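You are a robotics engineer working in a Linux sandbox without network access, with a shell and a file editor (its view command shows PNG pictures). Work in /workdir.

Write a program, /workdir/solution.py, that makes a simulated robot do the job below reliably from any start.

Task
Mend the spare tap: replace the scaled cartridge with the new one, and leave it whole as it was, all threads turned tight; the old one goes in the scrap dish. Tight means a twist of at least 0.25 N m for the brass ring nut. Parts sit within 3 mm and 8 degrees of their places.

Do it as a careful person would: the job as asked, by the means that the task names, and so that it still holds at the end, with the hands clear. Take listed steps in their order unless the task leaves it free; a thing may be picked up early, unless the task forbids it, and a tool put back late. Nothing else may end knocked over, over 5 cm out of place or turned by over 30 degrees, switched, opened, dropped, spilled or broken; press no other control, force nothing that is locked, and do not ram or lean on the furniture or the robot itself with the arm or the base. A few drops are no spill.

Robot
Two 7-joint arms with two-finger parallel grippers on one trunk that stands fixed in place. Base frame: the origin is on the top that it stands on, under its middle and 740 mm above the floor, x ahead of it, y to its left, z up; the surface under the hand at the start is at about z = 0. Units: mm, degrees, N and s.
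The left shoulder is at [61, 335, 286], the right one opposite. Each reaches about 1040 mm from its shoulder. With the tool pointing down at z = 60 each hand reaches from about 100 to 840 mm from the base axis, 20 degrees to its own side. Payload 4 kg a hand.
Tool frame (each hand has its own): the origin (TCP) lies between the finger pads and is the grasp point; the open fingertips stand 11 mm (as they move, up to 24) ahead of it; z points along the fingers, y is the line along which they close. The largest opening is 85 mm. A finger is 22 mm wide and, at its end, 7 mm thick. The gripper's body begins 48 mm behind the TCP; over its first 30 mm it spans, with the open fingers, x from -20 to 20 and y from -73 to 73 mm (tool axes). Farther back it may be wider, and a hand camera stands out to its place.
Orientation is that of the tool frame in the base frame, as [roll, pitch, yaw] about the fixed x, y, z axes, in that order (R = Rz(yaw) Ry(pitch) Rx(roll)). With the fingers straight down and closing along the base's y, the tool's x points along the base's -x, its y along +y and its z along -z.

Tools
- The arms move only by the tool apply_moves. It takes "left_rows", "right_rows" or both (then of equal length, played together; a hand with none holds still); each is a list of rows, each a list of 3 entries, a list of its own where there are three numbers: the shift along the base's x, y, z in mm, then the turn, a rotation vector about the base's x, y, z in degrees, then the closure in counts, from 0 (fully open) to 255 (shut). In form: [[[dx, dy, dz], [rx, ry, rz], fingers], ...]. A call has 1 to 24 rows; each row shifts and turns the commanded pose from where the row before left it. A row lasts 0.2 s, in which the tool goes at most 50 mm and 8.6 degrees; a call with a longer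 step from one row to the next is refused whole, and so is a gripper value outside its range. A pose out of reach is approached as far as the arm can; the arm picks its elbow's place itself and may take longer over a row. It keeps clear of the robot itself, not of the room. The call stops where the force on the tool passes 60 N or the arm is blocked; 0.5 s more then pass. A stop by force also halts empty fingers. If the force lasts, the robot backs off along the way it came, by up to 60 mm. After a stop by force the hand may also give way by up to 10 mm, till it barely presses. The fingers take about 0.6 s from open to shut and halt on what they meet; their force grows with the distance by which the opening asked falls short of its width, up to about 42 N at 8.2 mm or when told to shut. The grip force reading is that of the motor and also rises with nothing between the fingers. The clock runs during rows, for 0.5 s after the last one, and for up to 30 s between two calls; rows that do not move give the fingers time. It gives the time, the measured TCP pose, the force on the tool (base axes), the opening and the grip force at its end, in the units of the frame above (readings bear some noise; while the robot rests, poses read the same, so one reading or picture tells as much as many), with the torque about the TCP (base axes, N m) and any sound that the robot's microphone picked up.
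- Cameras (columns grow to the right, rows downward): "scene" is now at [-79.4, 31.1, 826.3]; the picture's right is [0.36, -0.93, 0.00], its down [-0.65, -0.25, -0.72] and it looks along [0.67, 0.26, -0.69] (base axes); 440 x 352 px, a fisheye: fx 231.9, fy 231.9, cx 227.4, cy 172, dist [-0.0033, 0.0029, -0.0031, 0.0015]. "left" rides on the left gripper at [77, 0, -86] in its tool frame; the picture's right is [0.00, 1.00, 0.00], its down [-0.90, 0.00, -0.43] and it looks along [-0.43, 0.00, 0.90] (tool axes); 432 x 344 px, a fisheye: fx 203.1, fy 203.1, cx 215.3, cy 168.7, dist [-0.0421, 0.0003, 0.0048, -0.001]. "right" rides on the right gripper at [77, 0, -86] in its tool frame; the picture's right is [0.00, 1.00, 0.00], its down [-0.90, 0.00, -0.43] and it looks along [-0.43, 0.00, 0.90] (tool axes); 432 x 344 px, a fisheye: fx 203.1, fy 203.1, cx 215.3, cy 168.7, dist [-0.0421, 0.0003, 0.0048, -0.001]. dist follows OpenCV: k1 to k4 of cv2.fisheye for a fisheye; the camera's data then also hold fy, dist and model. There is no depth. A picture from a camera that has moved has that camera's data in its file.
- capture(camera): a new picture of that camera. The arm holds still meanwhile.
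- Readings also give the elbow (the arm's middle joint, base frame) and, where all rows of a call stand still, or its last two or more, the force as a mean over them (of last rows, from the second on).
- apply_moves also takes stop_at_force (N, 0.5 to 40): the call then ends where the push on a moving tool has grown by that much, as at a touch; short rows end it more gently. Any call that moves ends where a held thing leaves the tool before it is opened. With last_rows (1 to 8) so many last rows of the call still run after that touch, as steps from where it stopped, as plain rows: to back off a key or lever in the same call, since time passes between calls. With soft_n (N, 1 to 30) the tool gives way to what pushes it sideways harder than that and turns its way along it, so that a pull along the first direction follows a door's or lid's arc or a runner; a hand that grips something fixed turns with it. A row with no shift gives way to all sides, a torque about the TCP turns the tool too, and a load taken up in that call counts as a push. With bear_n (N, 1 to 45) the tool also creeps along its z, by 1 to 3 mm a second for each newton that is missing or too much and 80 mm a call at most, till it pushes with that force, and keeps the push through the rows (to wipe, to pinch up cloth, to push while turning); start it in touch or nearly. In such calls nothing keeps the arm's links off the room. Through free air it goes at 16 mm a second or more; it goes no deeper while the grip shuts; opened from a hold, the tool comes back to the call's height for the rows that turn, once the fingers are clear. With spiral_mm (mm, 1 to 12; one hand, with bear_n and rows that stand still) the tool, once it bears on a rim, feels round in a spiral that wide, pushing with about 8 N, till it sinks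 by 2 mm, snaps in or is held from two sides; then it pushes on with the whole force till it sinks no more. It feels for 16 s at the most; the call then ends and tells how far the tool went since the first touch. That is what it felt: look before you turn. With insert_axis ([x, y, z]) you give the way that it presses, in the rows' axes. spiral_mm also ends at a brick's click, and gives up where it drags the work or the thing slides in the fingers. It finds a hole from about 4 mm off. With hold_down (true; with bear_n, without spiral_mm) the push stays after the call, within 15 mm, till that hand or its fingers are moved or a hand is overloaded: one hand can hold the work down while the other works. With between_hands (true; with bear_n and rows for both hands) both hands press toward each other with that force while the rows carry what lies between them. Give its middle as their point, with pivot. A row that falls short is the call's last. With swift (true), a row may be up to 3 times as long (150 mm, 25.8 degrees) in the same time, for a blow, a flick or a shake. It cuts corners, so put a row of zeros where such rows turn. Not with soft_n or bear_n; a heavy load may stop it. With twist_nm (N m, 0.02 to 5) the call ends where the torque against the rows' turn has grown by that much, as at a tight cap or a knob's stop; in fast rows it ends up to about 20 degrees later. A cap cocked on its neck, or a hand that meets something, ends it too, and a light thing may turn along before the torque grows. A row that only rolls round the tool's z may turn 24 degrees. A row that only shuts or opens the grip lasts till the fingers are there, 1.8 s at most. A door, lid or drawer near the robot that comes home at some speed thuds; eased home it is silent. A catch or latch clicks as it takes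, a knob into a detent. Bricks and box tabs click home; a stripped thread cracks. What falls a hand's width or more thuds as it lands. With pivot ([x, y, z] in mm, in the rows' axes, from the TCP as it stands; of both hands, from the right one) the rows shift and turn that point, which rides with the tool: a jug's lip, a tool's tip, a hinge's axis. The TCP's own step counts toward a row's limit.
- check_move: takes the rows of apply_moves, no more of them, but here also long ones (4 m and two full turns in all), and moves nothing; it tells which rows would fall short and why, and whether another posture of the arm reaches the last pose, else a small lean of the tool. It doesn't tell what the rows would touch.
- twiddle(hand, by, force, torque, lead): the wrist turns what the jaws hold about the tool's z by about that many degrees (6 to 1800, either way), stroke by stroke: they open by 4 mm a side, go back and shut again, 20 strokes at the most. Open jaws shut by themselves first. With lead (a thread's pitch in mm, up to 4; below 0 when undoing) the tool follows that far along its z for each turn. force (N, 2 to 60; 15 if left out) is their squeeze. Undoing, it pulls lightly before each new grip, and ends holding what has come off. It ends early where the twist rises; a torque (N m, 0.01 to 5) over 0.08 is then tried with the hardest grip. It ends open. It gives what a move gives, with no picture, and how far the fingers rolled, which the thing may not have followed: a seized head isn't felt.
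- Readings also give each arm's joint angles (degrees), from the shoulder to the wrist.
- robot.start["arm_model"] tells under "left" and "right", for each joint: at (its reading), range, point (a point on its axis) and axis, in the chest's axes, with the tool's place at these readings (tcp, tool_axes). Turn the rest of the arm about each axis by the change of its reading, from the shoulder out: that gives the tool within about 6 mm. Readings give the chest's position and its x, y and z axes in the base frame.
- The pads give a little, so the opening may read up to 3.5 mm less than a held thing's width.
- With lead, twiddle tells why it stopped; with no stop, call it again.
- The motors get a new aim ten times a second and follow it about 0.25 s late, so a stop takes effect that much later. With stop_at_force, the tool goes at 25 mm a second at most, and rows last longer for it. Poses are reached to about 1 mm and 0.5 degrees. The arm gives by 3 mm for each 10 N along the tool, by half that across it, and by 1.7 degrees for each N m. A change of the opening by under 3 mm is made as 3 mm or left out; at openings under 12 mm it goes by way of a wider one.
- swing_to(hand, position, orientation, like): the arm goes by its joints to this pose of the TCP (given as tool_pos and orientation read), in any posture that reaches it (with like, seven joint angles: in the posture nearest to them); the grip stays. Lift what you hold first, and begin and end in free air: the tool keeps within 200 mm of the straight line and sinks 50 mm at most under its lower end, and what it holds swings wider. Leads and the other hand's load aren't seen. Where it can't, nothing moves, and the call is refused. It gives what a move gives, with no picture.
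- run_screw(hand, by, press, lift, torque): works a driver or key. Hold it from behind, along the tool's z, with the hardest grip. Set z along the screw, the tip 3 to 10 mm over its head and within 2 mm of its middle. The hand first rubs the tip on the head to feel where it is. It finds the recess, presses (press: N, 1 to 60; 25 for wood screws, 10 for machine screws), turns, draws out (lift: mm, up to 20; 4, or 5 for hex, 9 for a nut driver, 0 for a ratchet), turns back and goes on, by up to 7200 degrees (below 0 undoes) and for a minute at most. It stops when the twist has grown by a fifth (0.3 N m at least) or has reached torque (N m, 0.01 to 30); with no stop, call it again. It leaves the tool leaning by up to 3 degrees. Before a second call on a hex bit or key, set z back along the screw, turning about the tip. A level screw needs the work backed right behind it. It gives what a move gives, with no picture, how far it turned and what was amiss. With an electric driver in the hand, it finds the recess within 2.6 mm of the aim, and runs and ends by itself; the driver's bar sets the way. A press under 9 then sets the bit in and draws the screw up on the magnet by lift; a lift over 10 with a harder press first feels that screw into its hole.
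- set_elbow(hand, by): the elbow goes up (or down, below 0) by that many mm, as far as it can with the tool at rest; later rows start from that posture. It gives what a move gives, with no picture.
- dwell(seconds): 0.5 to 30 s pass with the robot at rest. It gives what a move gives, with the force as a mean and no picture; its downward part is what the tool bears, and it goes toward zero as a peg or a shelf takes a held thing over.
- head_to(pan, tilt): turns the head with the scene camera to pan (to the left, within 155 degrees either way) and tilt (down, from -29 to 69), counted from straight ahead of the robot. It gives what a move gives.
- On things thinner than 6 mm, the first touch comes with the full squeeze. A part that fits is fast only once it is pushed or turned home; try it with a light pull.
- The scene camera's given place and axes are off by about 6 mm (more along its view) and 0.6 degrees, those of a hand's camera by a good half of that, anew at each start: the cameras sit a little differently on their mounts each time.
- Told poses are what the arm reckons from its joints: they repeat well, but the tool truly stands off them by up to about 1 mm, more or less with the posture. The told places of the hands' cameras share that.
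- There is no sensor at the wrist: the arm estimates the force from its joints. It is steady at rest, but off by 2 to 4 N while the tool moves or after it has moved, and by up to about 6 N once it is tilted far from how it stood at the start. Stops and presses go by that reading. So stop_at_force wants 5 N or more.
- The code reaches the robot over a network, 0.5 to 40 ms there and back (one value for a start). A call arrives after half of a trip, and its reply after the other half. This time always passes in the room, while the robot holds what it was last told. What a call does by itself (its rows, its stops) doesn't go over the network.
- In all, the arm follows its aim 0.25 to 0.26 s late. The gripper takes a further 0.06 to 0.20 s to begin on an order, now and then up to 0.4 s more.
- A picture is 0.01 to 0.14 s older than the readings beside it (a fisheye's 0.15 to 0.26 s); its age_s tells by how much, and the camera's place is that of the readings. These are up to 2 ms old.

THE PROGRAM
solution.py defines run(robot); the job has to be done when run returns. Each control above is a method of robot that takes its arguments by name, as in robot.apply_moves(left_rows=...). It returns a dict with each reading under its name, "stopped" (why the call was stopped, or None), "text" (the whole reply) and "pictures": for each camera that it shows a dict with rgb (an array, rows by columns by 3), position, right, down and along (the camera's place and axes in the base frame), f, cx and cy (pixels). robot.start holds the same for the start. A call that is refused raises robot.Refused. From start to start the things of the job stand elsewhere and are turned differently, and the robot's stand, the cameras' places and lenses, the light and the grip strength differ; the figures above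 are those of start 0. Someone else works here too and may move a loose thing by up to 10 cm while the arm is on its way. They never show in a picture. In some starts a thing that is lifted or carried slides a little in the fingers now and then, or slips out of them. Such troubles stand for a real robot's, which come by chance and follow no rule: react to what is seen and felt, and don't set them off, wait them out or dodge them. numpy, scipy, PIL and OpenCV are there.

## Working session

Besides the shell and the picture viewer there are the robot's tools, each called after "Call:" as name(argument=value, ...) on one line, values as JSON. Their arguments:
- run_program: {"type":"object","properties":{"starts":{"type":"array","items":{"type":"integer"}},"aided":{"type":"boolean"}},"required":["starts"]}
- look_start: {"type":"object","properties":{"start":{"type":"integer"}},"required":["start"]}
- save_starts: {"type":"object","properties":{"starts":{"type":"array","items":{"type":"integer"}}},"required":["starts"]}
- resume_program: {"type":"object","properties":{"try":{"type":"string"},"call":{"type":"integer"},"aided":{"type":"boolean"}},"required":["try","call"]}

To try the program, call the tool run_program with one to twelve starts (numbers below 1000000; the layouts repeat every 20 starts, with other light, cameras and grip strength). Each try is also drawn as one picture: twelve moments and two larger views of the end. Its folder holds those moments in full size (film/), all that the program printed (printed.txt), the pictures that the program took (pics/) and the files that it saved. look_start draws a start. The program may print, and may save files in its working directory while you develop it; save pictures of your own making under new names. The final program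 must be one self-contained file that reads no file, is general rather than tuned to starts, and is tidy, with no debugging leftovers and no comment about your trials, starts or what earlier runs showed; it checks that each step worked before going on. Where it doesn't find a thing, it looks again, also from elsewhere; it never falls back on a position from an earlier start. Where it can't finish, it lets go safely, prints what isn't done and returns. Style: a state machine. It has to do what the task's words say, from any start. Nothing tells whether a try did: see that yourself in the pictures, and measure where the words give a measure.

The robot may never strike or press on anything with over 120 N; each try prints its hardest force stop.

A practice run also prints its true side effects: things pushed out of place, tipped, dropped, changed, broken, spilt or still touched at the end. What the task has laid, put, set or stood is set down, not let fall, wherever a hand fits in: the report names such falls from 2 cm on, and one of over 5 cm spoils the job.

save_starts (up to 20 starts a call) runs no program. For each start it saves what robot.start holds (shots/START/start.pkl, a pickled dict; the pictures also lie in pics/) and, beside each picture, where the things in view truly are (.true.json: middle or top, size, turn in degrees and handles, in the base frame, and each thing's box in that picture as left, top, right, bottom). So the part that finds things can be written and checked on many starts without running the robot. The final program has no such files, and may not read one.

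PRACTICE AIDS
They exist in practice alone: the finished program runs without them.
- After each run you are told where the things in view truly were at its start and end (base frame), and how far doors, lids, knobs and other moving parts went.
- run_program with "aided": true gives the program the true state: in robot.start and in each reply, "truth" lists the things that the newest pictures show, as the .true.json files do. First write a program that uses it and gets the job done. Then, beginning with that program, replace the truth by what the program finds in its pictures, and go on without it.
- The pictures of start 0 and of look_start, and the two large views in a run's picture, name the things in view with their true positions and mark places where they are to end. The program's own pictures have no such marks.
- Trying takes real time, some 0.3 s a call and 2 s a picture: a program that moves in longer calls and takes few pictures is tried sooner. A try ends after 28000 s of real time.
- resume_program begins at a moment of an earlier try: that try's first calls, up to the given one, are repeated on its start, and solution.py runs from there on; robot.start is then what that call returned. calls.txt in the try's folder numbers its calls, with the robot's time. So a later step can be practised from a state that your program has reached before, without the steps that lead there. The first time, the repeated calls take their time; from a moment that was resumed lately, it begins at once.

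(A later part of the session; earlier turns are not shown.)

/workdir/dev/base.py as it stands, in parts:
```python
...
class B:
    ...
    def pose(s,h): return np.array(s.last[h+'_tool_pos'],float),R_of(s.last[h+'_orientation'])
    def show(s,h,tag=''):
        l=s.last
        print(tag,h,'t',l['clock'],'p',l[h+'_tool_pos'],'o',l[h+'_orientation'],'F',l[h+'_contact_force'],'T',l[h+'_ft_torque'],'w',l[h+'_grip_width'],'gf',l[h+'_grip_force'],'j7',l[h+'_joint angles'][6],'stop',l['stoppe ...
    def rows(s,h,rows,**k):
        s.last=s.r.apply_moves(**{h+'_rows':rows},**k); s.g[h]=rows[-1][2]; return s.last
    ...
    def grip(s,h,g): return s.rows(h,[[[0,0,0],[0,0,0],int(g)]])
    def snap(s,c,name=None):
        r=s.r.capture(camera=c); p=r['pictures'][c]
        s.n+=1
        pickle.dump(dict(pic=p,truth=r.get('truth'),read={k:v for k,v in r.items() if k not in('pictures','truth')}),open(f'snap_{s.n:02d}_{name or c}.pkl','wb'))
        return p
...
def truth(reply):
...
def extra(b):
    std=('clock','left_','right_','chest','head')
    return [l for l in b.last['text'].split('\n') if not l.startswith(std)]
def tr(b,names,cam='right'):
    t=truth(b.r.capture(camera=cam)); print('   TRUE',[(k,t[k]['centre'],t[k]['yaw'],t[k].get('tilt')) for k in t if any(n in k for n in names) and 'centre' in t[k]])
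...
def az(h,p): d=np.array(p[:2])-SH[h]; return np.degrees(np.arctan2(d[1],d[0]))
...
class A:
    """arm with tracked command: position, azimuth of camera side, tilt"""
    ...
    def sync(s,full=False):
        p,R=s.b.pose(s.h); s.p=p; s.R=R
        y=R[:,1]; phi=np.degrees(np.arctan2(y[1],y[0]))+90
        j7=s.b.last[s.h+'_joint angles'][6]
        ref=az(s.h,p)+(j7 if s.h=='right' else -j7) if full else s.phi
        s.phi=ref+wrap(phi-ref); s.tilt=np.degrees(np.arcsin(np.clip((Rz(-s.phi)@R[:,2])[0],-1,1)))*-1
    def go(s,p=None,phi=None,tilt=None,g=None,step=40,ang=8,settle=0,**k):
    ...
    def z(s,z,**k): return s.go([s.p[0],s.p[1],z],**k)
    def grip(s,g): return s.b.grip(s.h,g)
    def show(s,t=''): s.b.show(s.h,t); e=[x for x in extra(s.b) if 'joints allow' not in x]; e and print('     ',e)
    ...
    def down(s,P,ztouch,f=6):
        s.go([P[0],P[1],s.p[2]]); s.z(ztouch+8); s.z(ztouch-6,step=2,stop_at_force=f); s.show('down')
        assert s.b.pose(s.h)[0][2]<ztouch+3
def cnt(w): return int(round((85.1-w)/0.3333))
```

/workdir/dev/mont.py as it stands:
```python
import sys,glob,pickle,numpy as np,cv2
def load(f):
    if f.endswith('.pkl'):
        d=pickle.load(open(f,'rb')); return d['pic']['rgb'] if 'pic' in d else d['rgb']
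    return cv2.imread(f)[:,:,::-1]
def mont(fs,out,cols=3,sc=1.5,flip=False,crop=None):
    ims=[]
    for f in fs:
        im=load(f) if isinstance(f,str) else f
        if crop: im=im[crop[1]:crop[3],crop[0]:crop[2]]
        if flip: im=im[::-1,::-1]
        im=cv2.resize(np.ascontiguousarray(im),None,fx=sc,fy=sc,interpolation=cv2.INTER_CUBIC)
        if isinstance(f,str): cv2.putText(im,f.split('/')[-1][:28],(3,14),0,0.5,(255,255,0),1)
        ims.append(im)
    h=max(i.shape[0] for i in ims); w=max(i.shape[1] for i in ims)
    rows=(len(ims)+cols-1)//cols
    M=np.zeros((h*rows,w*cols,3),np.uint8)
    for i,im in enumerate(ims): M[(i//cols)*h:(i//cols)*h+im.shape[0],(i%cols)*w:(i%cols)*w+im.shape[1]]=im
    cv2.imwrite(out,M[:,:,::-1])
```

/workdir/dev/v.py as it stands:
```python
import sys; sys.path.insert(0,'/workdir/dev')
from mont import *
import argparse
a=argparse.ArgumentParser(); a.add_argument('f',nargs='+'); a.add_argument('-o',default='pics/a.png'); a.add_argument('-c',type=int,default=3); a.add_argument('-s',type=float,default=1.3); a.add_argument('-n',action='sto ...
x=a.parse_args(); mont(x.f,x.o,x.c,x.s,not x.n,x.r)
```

View /workdir/pics/a.png

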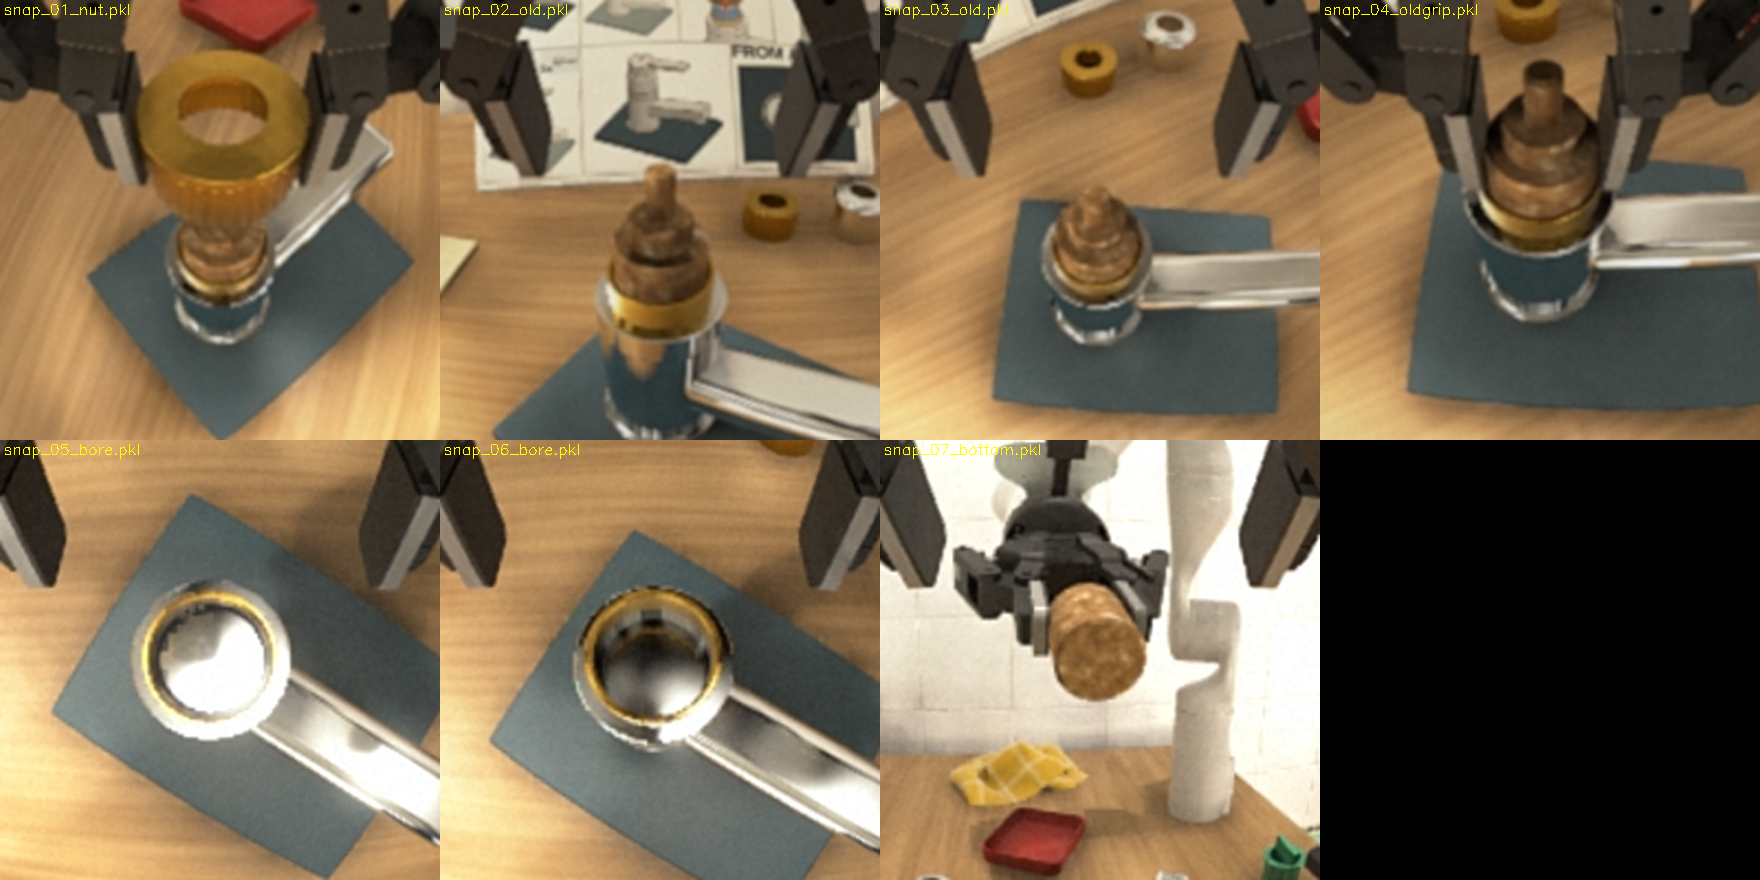

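```bash
cd /workdir; cat >> dev/base.py <<'EOF'
def short(a,t=''):
    l=a.b.last; h=a.h
    e=[x for x in extra(a.b) if 'joints allow' not in x and 'changed by as much' not in x]
    print(t,'p',l[h+'_tool_pos'],'F',l[h+'_contact_force'],'Tz',l[h+'_ft_torque'][2],'w',l[h+'_grip_width'],'STOP' if l['stopped'] else '',e or '')
def probe(a,C,ztop,zend,offs,f=8):
    for o in offs:
        a.go([C[0]+o[0],C[1]+o[1],ztop],settle=2); a.z(zend,step=2,stop_at_force=f); short(a,f'off {o}')
        a.z(ztop,step=4)
EOF
cat > dev/e9.py <<'EOF'
def run(robot):
    b=B(robot); b.g['right']=255; L=A(b,'left'); a=A(b,'right'); h='right'
    C=np.array([262.1,37.4]); yaw=-122
    c=az('right',C)
    L.go([330,430,400],tilt=0); L.go([330,430,400],-90)
    a.go([330,-200,250],60,0); a.down([340,-260],51.5); a.grip(cnt(60)); a.sync(); a.z(200); tr(b,['scaled'])
    a.go([410,258,200],c); a.z(58,settle=2); short(a,'at new'); a.grip(255); a.sync(); short(a,'new'); a.z(200); tr(b,['new'])
    a.go([*C,200],c); tr(b,['new']); b.snap(h,'new')
    probe(a,C,160,140,[(0.7,0),(1.5,0),(0,-1.5),(2.5,0)])
    a.go([*C,160],settle=2); a.z(122,step=2,stop_at_force=12); short(a,'in'); tr(b,['new'])
    a.grip(cnt(60)); a.sync(); a.z(200); tr(b,['new'])
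    a.go([441,-50,200],c); a.z(24,settle=2); a.grip(255); a.sync(); short(a,'nut'); a.z(200); a.go([*C,180],c-90); tr(b,['nut'])
    probe(a,C,152,118,[(1,0),(2,0),(0,-3)])
    a.go([*C,152],settle=2); a.z(115,step=2,stop_at_force=8); short(a,'on'); tr(b,['nut'])
EOF
cat dev/base.py dev/e9.py > solution.py
```

```text
(no output)
```

Call:
resume_program(try="010_start0", call=114, aided=true)

```text
start 0: the program ran to its end; ended at 275 s after 53 calls; force stops 0; side effects: tap nut is still touched; picture: runs/011_start0/film.png
truly, at the start (base frame, mm): spare mixer tap middle [243.0, 8.0, 52.0], turned -122.0 degrees; new cartridge middle [410.0, 258.0, 41.0], turned -110.0 degrees; chrome dome cover middle [262.0, 37.0, 111.0], turned -122.0 degrees; mixer handle middle [244.0, 8.0, 149.0], turned -122.0 degrees; scrap dish top [318.0, -264.0, 4.0], turned -115.0 degrees; cartridge board middle [355.0, 259.0, 4.0], turned -99.0 degrees; spare tap leaflet middle [612.0, 28.0, 133.0], turned -84.0 degrees
truly, at the end (base frame, mm): spare mixer tap middle [243.0, 8.0, 52.0], turned -123.0 degrees; new cartridge middle [262.0, 37.0, 113.0], turned -107.0 degrees; brass ring nut middle [262.0, 36.0, 117.0], turned -130.0 degrees; chrome dome cover middle [440.0, -130.0, 19.0], turned -123.0 degrees; mixer handle middle [452.0, 432.0, 18.0], turned -123.0 degrees; scaled cartridge middle [340.0, -259.0, 37.0], turned 145.0 degrees; scrap dish top [318.0, -264.0, 4.0], turned -115.0 degrees; cartridge board middle [355.0, 259.0, 4.0], turned -99.0 degrees; coarse filter middle [35.0, -105.0, 30.0], turned -96.0 degrees; mill crank middle [35.0, 175.0, 13.0], turned -178.0 degrees; scrap dish middle [318.0, -264.0, 13.0], turned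 -115.0 degrees; spare tap leaflet middle [612.0, 28.0, 133.0], turned -84.0 degrees
down right t 203.1 p [340.1, -259.9, 51.8] o [180.0, 0.1, 60.0] F [-1.1, -1.0, 2.0] T [0.05, -0.13, 0.29] w 34.7 gf 41.1 j7 68.8 stop stopped in row 6 (right hand): the force on the tool changed by as much as was asked; the commanded pose now lies on the row's line, as far along as the tool got
      ["stopped in row 6 (right hand): the force on the tool changed by as much as was asked; the commanded pose now lies on the row's line, as far along as the tool got"]
   TRUE [('scaled cartridge', [340.0, -259.0, 37.0], 145.0, 0)]
at new p [410.2, 256.7, 58.8] F [0.3, -0.9, 1.2] Tz 0.17 w 60.5  
new p [410.2, 256.9, 59.2] F [0.0, -1.1, 3.5] Tz 0.12 w 34.4  
   TRUE [('new cartridge', [410.0, 257.0, 176.0], -107.0, 0)]
   TRUE [('new cartridge', [261.0, 37.0, 176.0], -107.0, 0)]
off (0.7, 0) p [262.0, 36.6, 138.7] F [-0.1, -0.6, 2.0] Tz 0.07 w 34.0  
off (1.5, 0) p [262.3, 36.9, 138.8] F [-2.4, -1.4, 1.8] Tz 0.11 w 34.0  
off (0, -1.5) p [261.1, 36.1, 139.3] F [0.2, -0.6, 1.3] Tz 0.23 w 34.0  
off (2.5, 0) p [263.3, 37.2, 158.4] F [-1.5, -1.3, 1.0] Tz 0.01 w 34.0 STOP 
in p [262.1, 36.7, 135.7] F [-0.6, -1.0, 1.6] Tz 0.17 w 34.0 STOP 
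   TRUE [('new cartridge', [263.0, 38.0, 113.0], -108.0, 0)]
   TRUE [('new cartridge', [263.0, 38.0, 113.0], -108.0, 0)]
nut p [441.3, -49.1, 24.3] F [0.6, 0.1, 0.7] Tz 0.19 w 46.8  
   TRUE [('brass ring nut', [262.0, 38.0, 164.0], -129.0, 0)]
off (1, 0) p [262.9, 37.0, 128.6] F [-0.2, 0.4, 2.7] Tz 0.19 w 46.4 STOP 
off (2, 0) p [264.4, 37.2, 132.0] F [0.6, -0.2, 1.9] Tz 0.26 w 46.4 STOP 
off (0, -3) p [262.7, 37.0, 128.6] F [1.2, 2.7, 1.8] Tz 0.38 w 46.4 STOP 
on p [262.5, 35.3, 132.3] F [-1.6, 0.3, 1.3] Tz 0.22 w 46.4 STOP 
   TRUE [('brass ring nut', [262.0, 36.0, 117.0], -130.0, 0)]
```

```bash
cd /workdir; cat runs/011_start0/printed.txt | cut -c1-170 | grep -v 'stopped in row' | head -12; tail -2 runs/011_start0/calls.txt
```

```text
   TRUE [('scaled cartridge', [340.0, -259.0, 37.0], 145.0, 0)]
at new p [410.2, 256.7, 58.8] F [0.3, -0.9, 1.2] Tz 0.17 w 60.5  
new p [410.2, 256.9, 59.2] F [0.0, -1.1, 3.5] Tz 0.12 w 34.4  
   TRUE [('new cartridge', [410.0, 257.0, 176.0], -107.0, 0)]
   TRUE [('new cartridge', [261.0, 37.0, 176.0], -107.0, 0)]
off (0.7, 0) p [262.0, 36.6, 138.7] F [-0.1, -0.6, 2.0] Tz 0.07 w 34.0  
off (1.5, 0) p [262.3, 36.9, 138.8] F [-2.4, -1.4, 1.8] Tz 0.11 w 34.0  
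off (0, -1.5) p [261.1, 36.1, 139.3] F [0.2, -0.6, 1.3] Tz 0.23 w 34.0  
off (2.5, 0) p [263.3, 37.2, 158.4] F [-1.5, -1.3, 1.0] Tz 0.01 w 34.0 STOP 
in p [262.1, 36.7, 135.7] F [-0.6, -1.0, 1.6] Tz 0.17 w 34.0 STOP 
   TRUE [('new cartridge', [263.0, 38.0, 113.0], -108.0, 0)]
   TRUE [('new cartridge', [263.0, 38.0, 113.0], -108.0, 0)]
166 275.4 s apply_moves
167 275.5 s capture
```

```bash
cd /workdir; cat >> dev/base.py <<'EOF'
def exact(a,p,**k):
    a.sync(); a.go(p,settle=2,**k); e=np.linalg.norm(a.b.pose(a.h)[0]-p)
    if e>0.5: a.sync(); a.go(p,settle=2)
EOF
cat > dev/e10.py <<'EOF'
def run(robot):
    b=B(robot); b.g['right']=255; L=A(b,'left'); a=A(b,'right'); h='right'
    C=np.array([262.4,37.4]); yaw=-122
    c=az('right',C)
    a.z(152,step=4,settle=2); exact(a,[*C,152],phi=c+90); short(a,'above'); b.snap(h,'nut')
    a.z(115,step=2,stop_at_force=8); short(a,'on'); tr(b,['nut'])
    a.z(a.p[2]-1.5,settle=2); short(a,'press')
    for i in range(7):
        a.go([*a.p[:2],a.p[2]-0.75],c-90,twist_nm=0.5); short(a,'turned'); print(a.phi-c)
        if i in (0,1,4,5,6): tr(b,['nut','mixer tap'])
        if b.last['stopped']: break
        a.grip(cnt(58)); a.sync(); a.go([*C,a.p[2]],phi=c+90,ang=22,settle=1); a.grip(255); a.sync(); short(a,'grip')
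    tr(b,['nut','mixer tap'])
    for i in range(8):
        a.go(phi=a.phi-1.5,settle=2); short(a,'more'); print(b.last['right_orientation'])
    tr(b,['nut','mixer tap'])
EOF
cat dev/base.py dev/e10.py > solution.py
```

```text
(no output)
```

Call:
resume_program(try="011_start0", call=167, aided=true)

```text
start 0: the program ran to its end; ended at 371 s after 48 calls; force stops 0; side effects: tap nut is still touched; picture: runs/012_start0/film.png
truly, at the start (base frame, mm): spare mixer tap middle [243.0, 8.0, 52.0], turned -122.0 degrees; new cartridge middle [410.0, 258.0, 41.0], turned -110.0 degrees; chrome dome cover middle [262.0, 37.0, 111.0], turned -122.0 degrees; mixer handle middle [244.0, 8.0, 149.0], turned -122.0 degrees; scrap dish top [318.0, -264.0, 4.0], turned -115.0 degrees; cartridge board middle [355.0, 259.0, 4.0], turned -99.0 degrees; spare tap leaflet middle [612.0, 28.0, 133.0], turned -84.0 degrees
truly, at the end (base frame, mm): spare mixer tap middle [243.0, 8.0, 52.0], turned -123.0 degrees; new cartridge middle [262.0, 37.0, 113.0], turned -110.0 degrees; brass ring nut middle [262.0, 37.0, 109.0], turned 27.0 degrees; chrome dome cover middle [440.0, -130.0, 19.0], turned -123.0 degrees; mixer handle middle [452.0, 432.0, 18.0], turned -123.0 degrees; scaled cartridge middle [340.0, -259.0, 37.0], turned 142.0 degrees; scrap dish top [318.0, -264.0, 4.0], turned -115.0 degrees; cartridge board middle [355.0, 259.0, 4.0], turned -99.0 degrees; coarse filter middle [35.0, -105.0, 30.0], turned -96.0 degrees; mill crank middle [35.0, 175.0, 13.0], turned -178.0 degrees; scrap dish middle [318.0, -264.0, 13.0], turned -115.0 degrees; spare tap leaflet middle [612.0, 28.0, 133.0], turned -84.0 degrees
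.19 w 46.4  
turned p [262.8, 36.8, 121.7] F [3.0, -0.8, 2.0] Tz 0.17 w 46.4  
-90.0
   TRUE [('spare mixer tap', [243.0, 8.0, 52.0], -123.0, 0), ('brass ring nut', [262.0, 37.0, 113.0], -129.0, 0)]
grip p [262.1, 37.3, 121.3] F [-1.0, -0.3, 1.8] Tz 0.21 w 46.4  
turned p [262.5, 37.1, 120.4] F [2.7, 1.7, -2.2] Tz 0.11 w 46.4  
-90.0
   TRUE [('spare mixer tap', [243.0, 8.0, 52.0], -123.0, 0), ('brass ring nut', [262.0, 37.0, 112.0], 50.0, 0)]
grip p [262.4, 37.2, 122.0] F [2.1, 0.9, 3.1] Tz 0.2 w 46.4  
turned p [262.2, 37.1, 121.0] F [3.7, 0.7, 1.5] Tz 0.11 w 46.4  
-90.0
grip p [262.4, 37.2, 121.7] F [-0.4, 1.6, 2.1] Tz 0.13 w 46.4  
turned p [262.5, 37.3, 120.7] F [-2.6, -1.3, -0.4] Tz -0.08 w 46.4  
-90.0
grip p [261.8, 37.7, 121.6] F [1.0, 0.3, 2.8] Tz 0.03 w 46.4  
turned p [262.9, 37.1, 120.5] F [2.7, -2.4, 1.1] Tz -0.01 w 46.4  
-90.0
   TRUE [('spare mixer tap', [243.0, 8.0, 52.0], -123.0, 0), ('brass ring nut', [262.0, 37.0, 110.0], -130.0, 0)]
grip p [262.0, 37.4, 121.2] F [-0.9, -0.3, -0.4] Tz 0.0 w 46.4  
turned p [262.7, 37.1, 120.6] F [3.4, -1.6, 1.3] Tz 0.27 w 46.4  
-90.0
   TRUE [('spare mixer tap', [243.0, 8.0, 52.0], -123.0, 0), ('brass ring nut', [262.0, 37.0, 109.0], 49.0, 0)]
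grip p [262.5, 37.4, 121.8] F [-2.8, -0.4, 0.7] Tz -0.02 w 46.4  
turned p [262.6, 37.3, 121.7] F [-3.6, 0.1, 0.8] Tz -0.68 w 46.4 STOP ['stopped in row 4 (right hand): the torque grew by the amount asked; the commanded pose is now the measured one']
71.50542096648456
   TRUE [('spare mixer tap', [243.0, 8.0, 52.0], -123.0, 0), ('brass ring nut', [262.0, 37.0, 109.0], 31.0, 0)]
   TRUE [('spare mixer tap', [243.0, 8.0, 52.0], -123.0, 0), ('brass ring nut', [262.0, 37.0, 109.0], 31.0, 0)]
more p [262.3, 37.2, 121.7] F [-1.5, -0.1, 0.9] Tz -0.07 w 46.4  
[180.0, -0.1, 132.9]
more p [262.2, 37.2, 121.6] F [1.0, 0.8, 3.0] Tz 0.83 w 46.4  
[-180.0, -0.1, 131.6]
more p [262.2, 37.3, 121.5] F [1.6, 0.6, 3.2] Tz 0.91 w 46.4  
[179.9, 0.0, 130.3]
more p [262.1, 37.3, 121.4] F [-0.5, -0.9, 1.6] Tz 0.66 w 46.4  
[179.9, 0.0, 128.9]
more p [262.1, 37.3, 121.4] F [1.8, 0.1, 2.9] Tz 1.08 w 46.4  
[179.9, 0.0, 127.8]
more p [262.0, 37.4, 121.3] F [-0.2, -0.4, 1.2] Tz 0.42 w 46.4  
[179.9, 0.1, 126.4]
more p [261.9, 37.7, 121.3] F [0.8, 0.9, 1.7] Tz 0.89 w 46.8  
[179.9, -0.3, 124.7]
more p [261.9, 37.8, 121.3] F [1.0, 1.4, 0.7] Tz 0.77 w 46.8  
[179.9, -0.2, 123.2]
   TRUE [('spare mixer tap', [243.0, 8.0, 52.0], -123.0, 0), ('brass ring nut', [262.0, 37.0, 109.0], 27.0, 0)]
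```

```bash
cd /workdir; cat runs/012_start0/printed.txt | cut -c1-220 | head -24; tail -2 runs/012_start0/calls.txt
```

```text
above p [262.2, 37.4, 151.3] F [-0.5, -0.5, 0.1] Tz 0.07 w 46.4  
on p [261.8, 37.6, 122.6] F [-1.1, -1.3, 1.9] Tz 0.19 w 46.4 STOP 
   TRUE [('brass ring nut', [262.0, 37.0, 113.0], 51.0, 0)]
press p [261.8, 37.6, 122.6] F [-2.0, 1.0, 3.8] Tz 0.19 w 46.4  
turned p [262.8, 36.8, 121.7] F [3.0, -0.8, 2.0] Tz 0.17 w 46.4  
-90.0
   TRUE [('spare mixer tap', [243.0, 8.0, 52.0], -123.0, 0), ('brass ring nut', [262.0, 37.0, 113.0], -129.0, 0)]
grip p [262.1, 37.3, 121.3] F [-1.0, -0.3, 1.8] Tz 0.21 w 46.4  
turned p [262.5, 37.1, 120.4] F [2.7, 1.7, -2.2] Tz 0.11 w 46.4  
-90.0
   TRUE [('spare mixer tap', [243.0, 8.0, 52.0], -123.0, 0), ('brass ring nut', [262.0, 37.0, 112.0], 50.0, 0)]
grip p [262.4, 37.2, 122.0] F [2.1, 0.9, 3.1] Tz 0.2 w 46.4  
turned p [262.2, 37.1, 121.0] F [3.7, 0.7, 1.5] Tz 0.11 w 46.4  
-90.0
grip p [262.4, 37.2, 121.7] F [-0.4, 1.6, 2.1] Tz 0.13 w 46.4  
turned p [262.5, 37.3, 120.7] F [-2.6, -1.3, -0.4] Tz -0.08 w 46.4  
-90.0
grip p [261.8, 37.7, 121.6] F [1.0, 0.3, 2.8] Tz 0.03 w 46.4  
turned p [262.9, 37.1, 120.5] F [2.7, -2.4, 1.1] Tz -0.01 w 46.4  
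-90.0
   TRUE [('spare mixer tap', [243.0, 8.0, 52.0], -123.0, 0), ('brass ring nut', [262.0, 37.0, 110.0], -130.0, 0)]
grip p [262.0, 37.4, 121.2] F [-0.9, -0.3, -0.4] Tz 0.0 w 46.4  
turned p [262.7, 37.1, 120.6] F [3.4, -1.6, 1.3] Tz 0.27 w 46.4  
-90.0
214 371.5 s apply_moves
215 371.5 s capture
```

```bash
cd /workdir; ls runs/011_start0/pics | grep png | tr '\n' ' '; python3 dev/v.py runs/010_start0/snap_01_nut.pkl runs/012_start0/snap_01_nut.pkl runs/010_start0/snap_04_oldgrip.pkl runs/011_start0/snap_01_new.pkl -s 2.2 -r 116 100 316 300 -c 4
cat > dev/e11.py <<'EOF'
def run(robot):
    b=B(robot); b.g['right']=255; L=A(b,'left'); a=A(b,'right'); h='right'
    C=np.array([262.2,37.4]); yaw=-123
    c=az('right',C)
    a.grip(cnt(70)); a.sync(); a.z(200); a.go([440,-130,200],c); exact(a,[440,-130,32]); a.grip(255); a.sync(); short(a,'dome'); a.z(200); tr(b,['dome'])
    a.go([*C,190]); exact(a,[*C,185]); tr(b,['dome'])
    a.z(115,step=2,stop_at_force=6); short(a,'on'); tr(b,['dome'])
    a.z(a.p[2]-5,step=1,settle=2); short(a,'press'); tr(b,['dome'])
    a.z(a.p[2]+7,step=1,settle=2); short(a,'pull')
    a.z(a.p[2]+2,step=1,settle=2); short(a,'pull')
    a.z(a.p[2]+2,step=1,settle=2); short(a,'pull');  tr(b,['dome'])
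    a.z(115,step=2,stop_at_force=15); short(a,'on')
    a.grip(cnt(70)); a.sync(); a.z(220); tr(b,['dome']); a.go([320,-330,420])
    a=L; h='left'
    a.go([470,460,200],-123,0); exact(a,[470.3,460,25]); a.grip(255); a.sync(); short(a,'handle'); a.z(200); tr(b,['handle'],h)
    a.go([*C,200]); exact(a,[*C,180]); tr(b,['handle','new'],h)
    a.z(150,step=2,stop_at_force=6); short(a,'on'); tr(b,['handle','new'],h)
    for i in range(6):
        a.z(a.p[2]-1.5,step=1,settle=2); short(a,'press')
    tr(b,['handle'],h)
EOF
cat dev/base.py dev/e11.py > solution.py
```

```text
144_left.png 154_right.png 160_right.png 162_right.png 163_right.png 180_right.png 183_right.png 190_right.png 204_right.png 
```

View /workdir/pics/a.png

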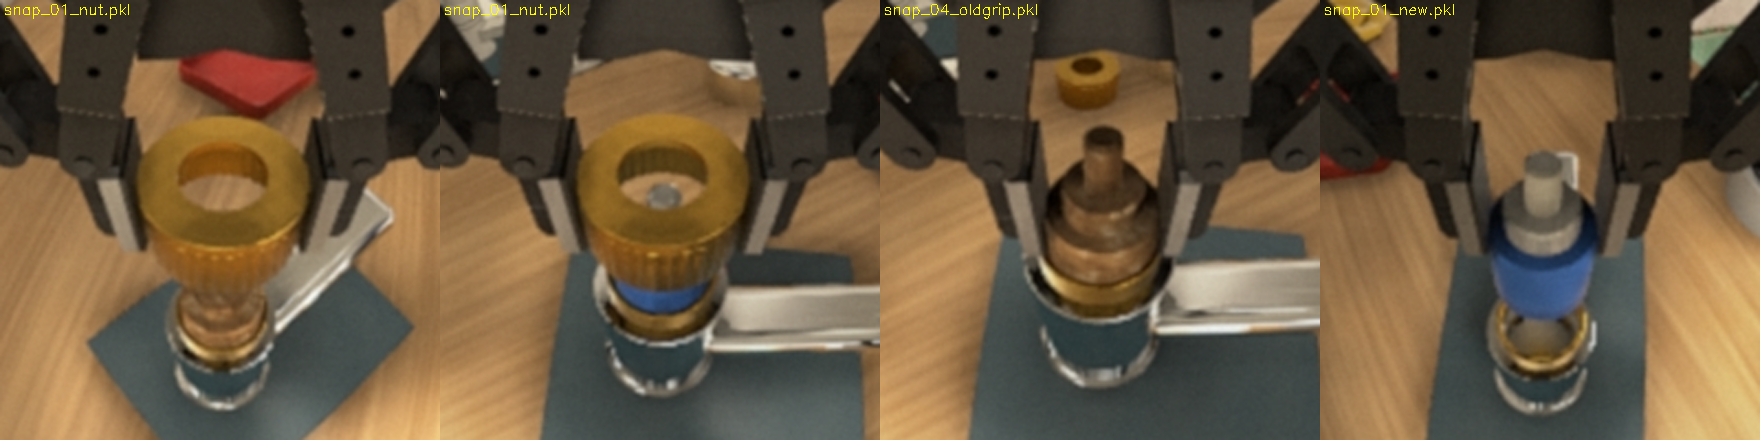

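Call:
resume_program(try="012_start0", call=215, aided=true)

```text
start 0: the program ran to its end; ended at 433 s after 45 calls; force stops 0; side effects: tap cartridge is still touched; picture: runs/013_start0/film.png
truly, at the start (base frame, mm): spare mixer tap middle [243.0, 8.0, 52.0], turned -122.0 degrees; new cartridge middle [410.0, 258.0, 41.0], turned -110.0 degrees; chrome dome cover middle [262.0, 37.0, 111.0], turned -122.0 degrees; mixer handle middle [244.0, 8.0, 149.0], turned -122.0 degrees; scrap dish top [318.0, -264.0, 4.0], turned -115.0 degrees; cartridge board middle [355.0, 259.0, 4.0], turned -99.0 degrees; spare tap leaflet middle [612.0, 28.0, 133.0], turned -84.0 degrees
truly, at the end (base frame, mm): spare mixer tap middle [243.0, 8.0, 52.0], turned -123.0 degrees; new cartridge middle [262.0, 37.0, 113.0], turned -110.0 degrees; brass ring nut middle [262.0, 37.0, 109.0], turned 27.0 degrees; chrome dome cover middle [262.0, 38.0, 112.0], turned -123.0 degrees; mixer handle middle [451.0, 422.0, 18.0], turned -125.0 degrees; scaled cartridge middle [340.0, -259.0, 37.0], turned 142.0 degrees; scrap dish top [318.0, -264.0, 4.0], turned -115.0 degrees; cartridge board middle [355.0, 259.0, 4.0], turned -99.0 degrees; coarse filter middle [35.0, -105.0, 30.0], turned -96.0 degrees; mill crank middle [35.0, 175.0, 13.0], turned -178.0 degrees; scrap dish middle [318.0, -264.0, 13.0], turned -115.0 degrees; spare tap leaflet middle [612.0, 28.0, 133.0], turned -84.0 degrees; yellow tea towel middle [346.0, -487.0, 20.0], its own corners [[348.0, -472.0, 1.0], [464.0, -550.0, 2.0], [369.0, -459.0, 2.0], [209.0, -499.0, 2.0]], 20% lying open
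dome p [440.1, -129.8, 32.5] F [-0.1, -1.0, 0.8] Tz 0.12 w 52.0  
   TRUE [('chrome dome cover', [440.0, -130.0, 187.0], -123.0, 0)]
   TRUE [('chrome dome cover', [262.0, 38.0, 172.0], -123.0, 0)]
on p [262.2, 37.3, 125.6] F [-0.3, 0.1, 2.8] Tz 0.17 w 52.0 STOP 
   TRUE [('chrome dome cover', [262.0, 37.0, 112.0], -123.0, 0)]
press p [262.3, 37.5, 125.4] F [-1.2, -1.6, 13.3] Tz 0.09 w 52.0  
   TRUE [('chrome dome cover', [262.0, 38.0, 112.0], -123.0, 0)]
pull p [262.3, 37.0, 127.4] F [-0.5, 1.3, 1.1] Tz 0.04 w 52.0  
pull p [262.3, 37.2, 129.6] F [0.1, -0.6, -0.3] Tz 0.01 w 52.0  
pull p [262.2, 37.1, 131.3] F [0.0, 0.7, -0.8] Tz -0.02 w 52.0  
   TRUE [('chrome dome cover', [262.0, 37.0, 118.0], -123.0, 0)]
on p [262.3, 37.4, 125.4] F [-1.2, -0.1, 1.2] Tz 0.17 w 52.0 STOP 
   TRUE [('chrome dome cover', [262.0, 38.0, 112.0], -123.0, 0)]
handle p [475.3, 460.3, 27.7] F [-1.4, 1.7, 17.3] Tz -0.04 w 65.2  
   TRUE [('mixer handle', [451.0, 422.0, 18.0], -125.0, 0)]
   TRUE [('new cartridge', [262.0, 37.0, 113.0], -110.0, 0), ('mixer handle', [451.0, 422.0, 18.0], -125.0, 0)]
on p [262.6, 37.3, 170.1] F [0.8, -0.2, 1.7] Tz 0.0 w 0.0 STOP 
   TRUE [('new cartridge', [262.0, 37.0, 113.0], -110.0, 0), ('mixer handle', [451.0, 422.0, 18.0], -125.0, 0)]
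press p [262.6, 37.3, 170.1] F [0.0, 0.8, 6.7] Tz -0.01 w 0.0  
press p [262.6, 37.3, 170.1] F [-0.1, 1.3, 9.0] Tz -0.01 w 0.0  
press p [262.6, 37.3, 170.1] F [-1.0, 2.3, 13.4] Tz -0.01 w 0.0  
press p [262.6, 37.3, 170.1] F [-1.3, 2.8, 15.9] Tz -0.01 w 0.0  
press p [262.6, 37.3, 170.1] F [-1.9, 3.8, 20.4] Tz 0.0 w 0.0  
SHORT [262.6  37.3 161.1]
press p [262.6, 37.3, 170.1] F [-2.4, 4.5, 22.6] Tz 0.01 w 0.0  
   TRUE [('mixer handle', [451.0, 422.0, 18.0], -125.0, 0)]
```

```bash
cd /workdir; cat runs/013_start0/printed.txt | cut -c1-220 | head -12; tail -2 runs/013_start0/calls.txt
```

```text
dome p [440.1, -129.8, 32.5] F [-0.1, -1.0, 0.8] Tz 0.12 w 52.0  
   TRUE [('chrome dome cover', [440.0, -130.0, 187.0], -123.0, 0)]
   TRUE [('chrome dome cover', [262.0, 38.0, 172.0], -123.0, 0)]
on p [262.2, 37.3, 125.6] F [-0.3, 0.1, 2.8] Tz 0.17 w 52.0 STOP 
   TRUE [('chrome dome cover', [262.0, 37.0, 112.0], -123.0, 0)]
press p [262.3, 37.5, 125.4] F [-1.2, -1.6, 13.3] Tz 0.09 w 52.0  
   TRUE [('chrome dome cover', [262.0, 38.0, 112.0], -123.0, 0)]
pull p [262.3, 37.0, 127.4] F [-0.5, 1.3, 1.1] Tz 0.04 w 52.0  
pull p [262.3, 37.2, 129.6] F [0.1, -0.6, -0.3] Tz 0.01 w 52.0  
pull p [262.2, 37.1, 131.3] F [0.0, 0.7, -0.8] Tz -0.02 w 52.0  
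   TRUE [('chrome dome cover', [262.0, 37.0, 118.0], -123.0, 0)]
on p [262.3, 37.4, 125.4] F [-1.2, -0.1, 1.2] Tz 0.17 w 52.0 STOP 
259 433.4 s apply_moves
260 433.4 s capture
```

```bash
cd /workdir; grep -i -B1 heard runs/003_start0/printed.txt | cut -c1-200; grep -h "^down" runs/009_start0/printed.txt | cut -c1-150; ls runs/013_start0/pics | grep png | tr '\n' ' '; ls runs/009_start0/pics | grep png | tr '\n' ' '; tail -22 runs/013_start0/calls.txt | tr '\n' ';'; python3 dev/v.py $(ls runs/009_start0/pics/*left.png | sed -n 2p) $(ls runs/013_start0/pics/*left.png | head -2) -s 1.3 -c 3
```

```text
pull left t 9.8 p [262.3, 37.4, 161.8] o [180.0, 0.2, -122.3] F [0.2, 1.2, -2.1] T [-0.1, 0.09, 0.11] w 48.1 gf 39.3 j7 55.0 stop None
['clock: 9.8'] ['heard: pop']
down left t 18.5 p [469.7, 459.9, 25.1] o [179.9, 0.0, -121.8] F [0.3, -0.1, 2.4] T [-0.21, 0.11, -0.02] w 48.1 gf 42.1 j7 136.5 stop stopped in row 7
down right t 39.9 p [441.3, -130.3, 33.8] o [180.0, 0.0, -30.0] F [-0.7, 0.3, 1.7] T [-0.1, -0.05, 0.05] w 52.0 gf 42.0 j7 -56.2 stop stopped in row 7
261_right.png 269_right.png 273_right.png 277_right.png 279_right.png 283_right.png 287_right.png 295_left.png 299_left.png 301_left.png 308_left.png 000_left.png 000_right.png 000_scene.png 016_left.png 031_right.png 038_right.png 045_right.png 052_right.png 059_right.png 063_right.png 064_right.png 239 406.0 s apply_moves;240 406.0 s capture;241 408.9 s apply_moves;242 410.9 s apply_moves;243 412.9 s apply_moves;244 414.0 s apply_moves;245 415.6 s apply_moves;246 416.5 s apply_moves;247 416.6 s capture;248 420.4 s apply_moves;249 422.3 s apply_moves;250 423.4 s apply_moves;251 423.4 s capture;252 425.4 s apply_moves;253 425.4 s capture;254 426.8 s apply_moves;255 428.1 s apply_moves;256 429.4 s apply_moves;257 430.7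 s apply_moves;258 432.0 s apply_moves;259 433.4 s apply_moves;260 433.4 s capture;
```

View /workdir/pics/a.png

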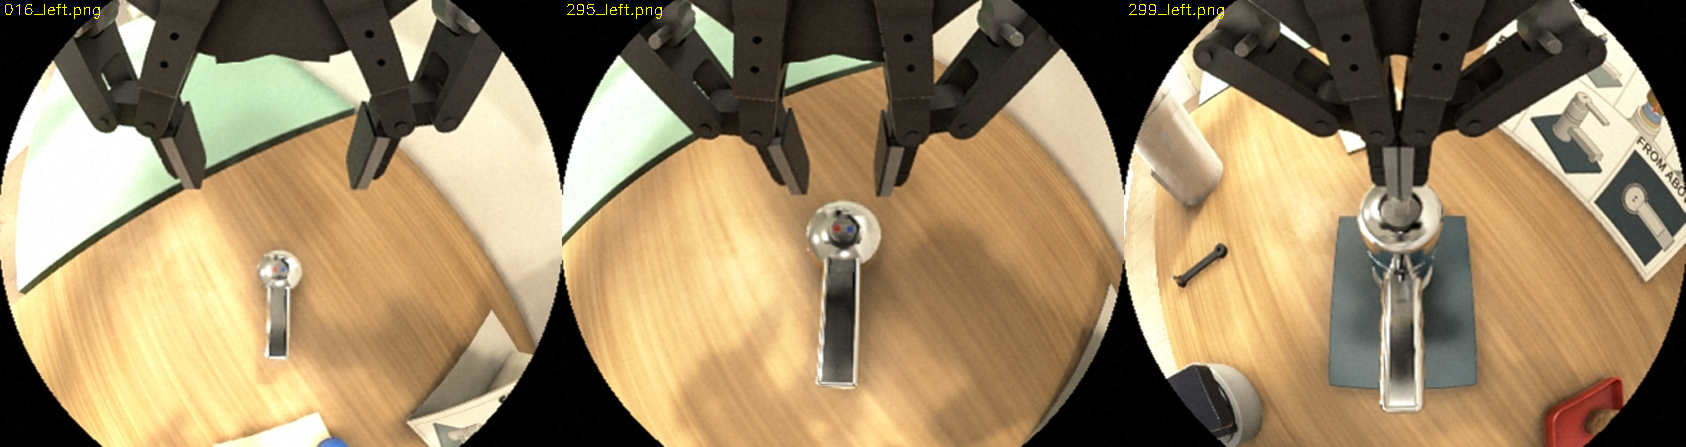

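```bash
cd /workdir; cat > dev/e12.py <<'EOF'
def run(robot):
    b=B(robot); L=A(b,'left'); a=L; h='left'
    a.show('start'); print(b.last['left_joint angles'],b.last['left_elbow']); b.snap(h); b.snap('scene'); tr(b,['handle'],h)
    for w in (70,62,56,52,48,44,38): a.grip(cnt(w)); short(a,str(w))
    b.snap(h); tr(b,['handle'],h)
EOF
cat dev/base.py dev/e12.py > solution.py
```

```text
(no output)
```

Call:
resume_program(try="013_start0", call=244, aided=true)

```text
start 0: the program ran to its end; ended at 420 s after 12 calls; force stops 0; side effects: tap handle is still touched; picture: runs/014_start0/film.png
truly, at the start (base frame, mm): spare mixer tap middle [243.0, 8.0, 52.0], turned -122.0 degrees; new cartridge middle [410.0, 258.0, 41.0], turned -110.0 degrees; chrome dome cover middle [262.0, 37.0, 111.0], turned -122.0 degrees; mixer handle middle [244.0, 8.0, 149.0], turned -122.0 degrees; scrap dish top [318.0, -264.0, 4.0], turned -115.0 degrees; cartridge board middle [355.0, 259.0, 4.0], turned -99.0 degrees; spare tap leaflet middle [612.0, 28.0, 133.0], turned -84.0 degrees
truly, at the end (base frame, mm): spare mixer tap middle [243.0, 8.0, 52.0], turned -123.0 degrees; new cartridge middle [262.0, 37.0, 113.0], turned -110.0 degrees; brass ring nut middle [262.0, 37.0, 109.0], turned 27.0 degrees; chrome dome cover middle [262.0, 38.0, 112.0], turned -123.0 degrees; mixer handle middle [455.0, 417.0, 19.0], turned -123.0 degrees; scaled cartridge middle [340.0, -259.0, 37.0], turned 142.0 degrees; scrap dish top [318.0, -264.0, 4.0], turned -115.0 degrees; cartridge board middle [355.0, 259.0, 4.0], turned -99.0 degrees; scrap dish middle [318.0, -264.0, 13.0], turned -115.0 degrees; yellow tea towel middle [346.0, -487.0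, 20.0], its own corners [[348.0, -472.0, 1.0], [464.0, -550.0, 2.0], [369.0, -459.0, 2.0], [209.0, -499.0, 2.0]], 20% lying open
start left t 414.0 p [470.9, 461.4, 29.6] o [179.4, -0.3, -122.6] F [-8.3, 3.3, 24.3] T [0.06, 0.91, -0.06] w 86.8 gf 4.7 j7 154.7 stop None
[-8.4, 40.5, 13.5, 108.9, -15.6, 33.1, 154.7] [330.9, 376.1, 604.9]
   TRUE [('mixer handle', [430.0, 435.0, 18.0], -123.0, 0)]
70 p [472.6, 458.9, 21.1] F [-0.3, 2.3, 5.4] Tz 0.07 w 73.3  
62 p [473.5, 458.5, 23.1] F [0.0, 0.2, 8.6] Tz 0.03 w 69.1  
56 p [474.1, 458.2, 25.1] F [-0.2, -0.5, 11.0] Tz 0.12 w 68.0  
52 p [474.1, 458.2, 25.2] F [-0.1, -0.6, 11.0] Tz 0.11 w 67.7  
48 p [474.1, 458.2, 25.2] F [-0.1, -0.7, 11.2] Tz 0.11 w 67.7  
44 p [474.1, 458.2, 25.2] F [-0.3, -0.6, 11.0] Tz 0.11 w 67.7  
38 p [474.1, 458.2, 25.2] F [-0.1, -0.6, 11.0] Tz 0.12 w 67.7  
   TRUE [('mixer handle', [455.0, 417.0, 19.0], -123.0, 2)]
```

```bash
cd /workdir; python3 dev/v.py runs/014_start0/snap*.pkl -s 1.3 -c 3
```

```text
(no output)
```

View /workdir/pics/a.png

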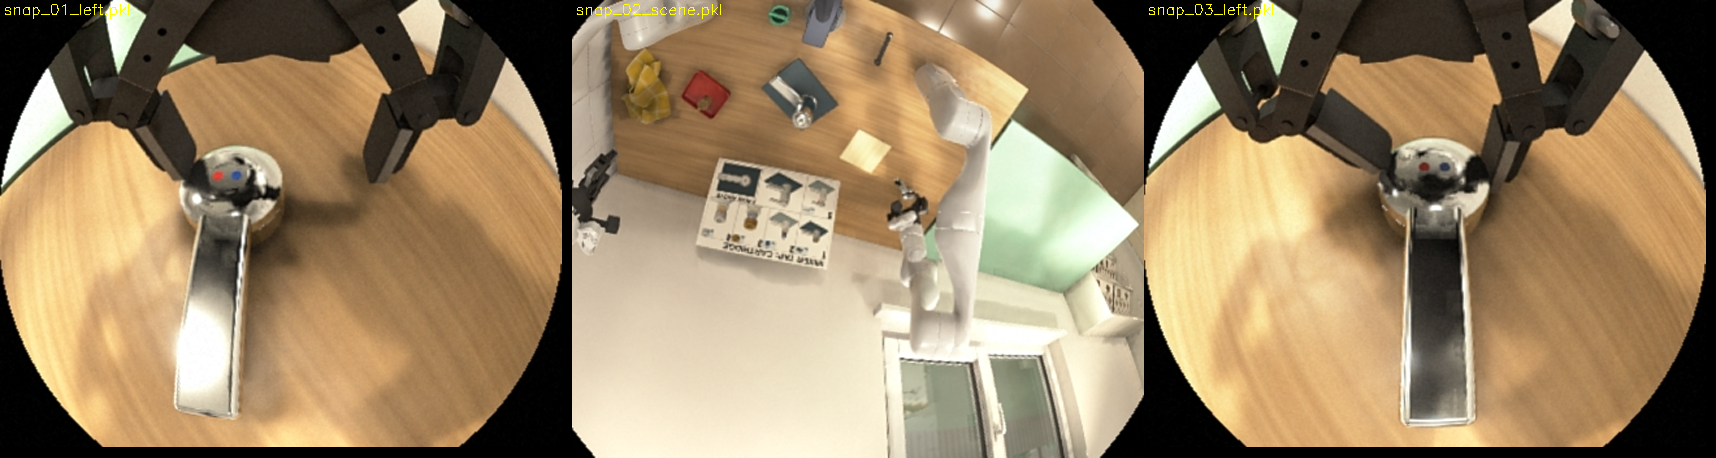

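```bash
cd /workdir; cat > dev/e13.py <<'EOF'
def run(robot):
    b=B(robot); L=A(b,'left'); a=A(b,'right'); h='right'
    C=np.array([262.2,37.4]); yaw=-123
    c=az('right',C)
    L.z(120)
    a.go([*C,200],c); exact(a,[*C,124]); short(a,'at'); a.grip(cnt(54)); short(a,'near'); a.grip(255); short(a,'dome'); a.sync()
    for i in range(6):
        a.rows=b.rows(h,[[[0,0,-1],[0,0,0],255]]*2+[[[0,0,0],[0,0,0],255]]*2); short(a,'press')
    print(truth(robot.capture(camera=h))['chrome dome cover'])
    for i in range(10):
        b.rows(h,[[[0,0,1],[0,0,0],255]]*2); short(a,'pull')
        if b.pose(h)[0][2]>128: break
    a.sync(); a.z(115,step=2,stop_at_force=35); short(a,'on')
    a.grip(cnt(70)); short(a,'open'); a.sync(); a.z(220); print(truth(robot.capture(camera=h))['chrome dome cover']); a.go([320,-330,420])
    a=L; h='left'
    t=truth(robot.capture(camera=h))['mixer handle']; print(t)
    P=np.array(t['centre'][:2])-34.5*np.array([np.cos(np.radians(t['yaw'])),np.sin(np.radians(t['yaw']))])
    a.go([*P,100],t['yaw'],0); exact(a,[*P,25.5]); a.grip(255); a.sync(); short(a,'handle'); a.z(200); tr(b,['handle'],h)
    a.go([*C,200],-123); exact(a,[*C,180]); tr(b,['handle','new'],h); b.snap(h)
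    a.z(150,step=2,stop_at_force=6); short(a,'on'); tr(b,['handle','new'],h)
    for i in range(7):
        b.rows(h,[[[0,0,-1],[0,0,0],255]]*2+[[[0,0,0],[0,0,0],255]]*2); short(a,'press')
    print(truth(robot.capture(camera=h))['mixer handle'])
EOF
cat dev/base.py dev/e13.py > solution.py
```

```text
(no output)
```

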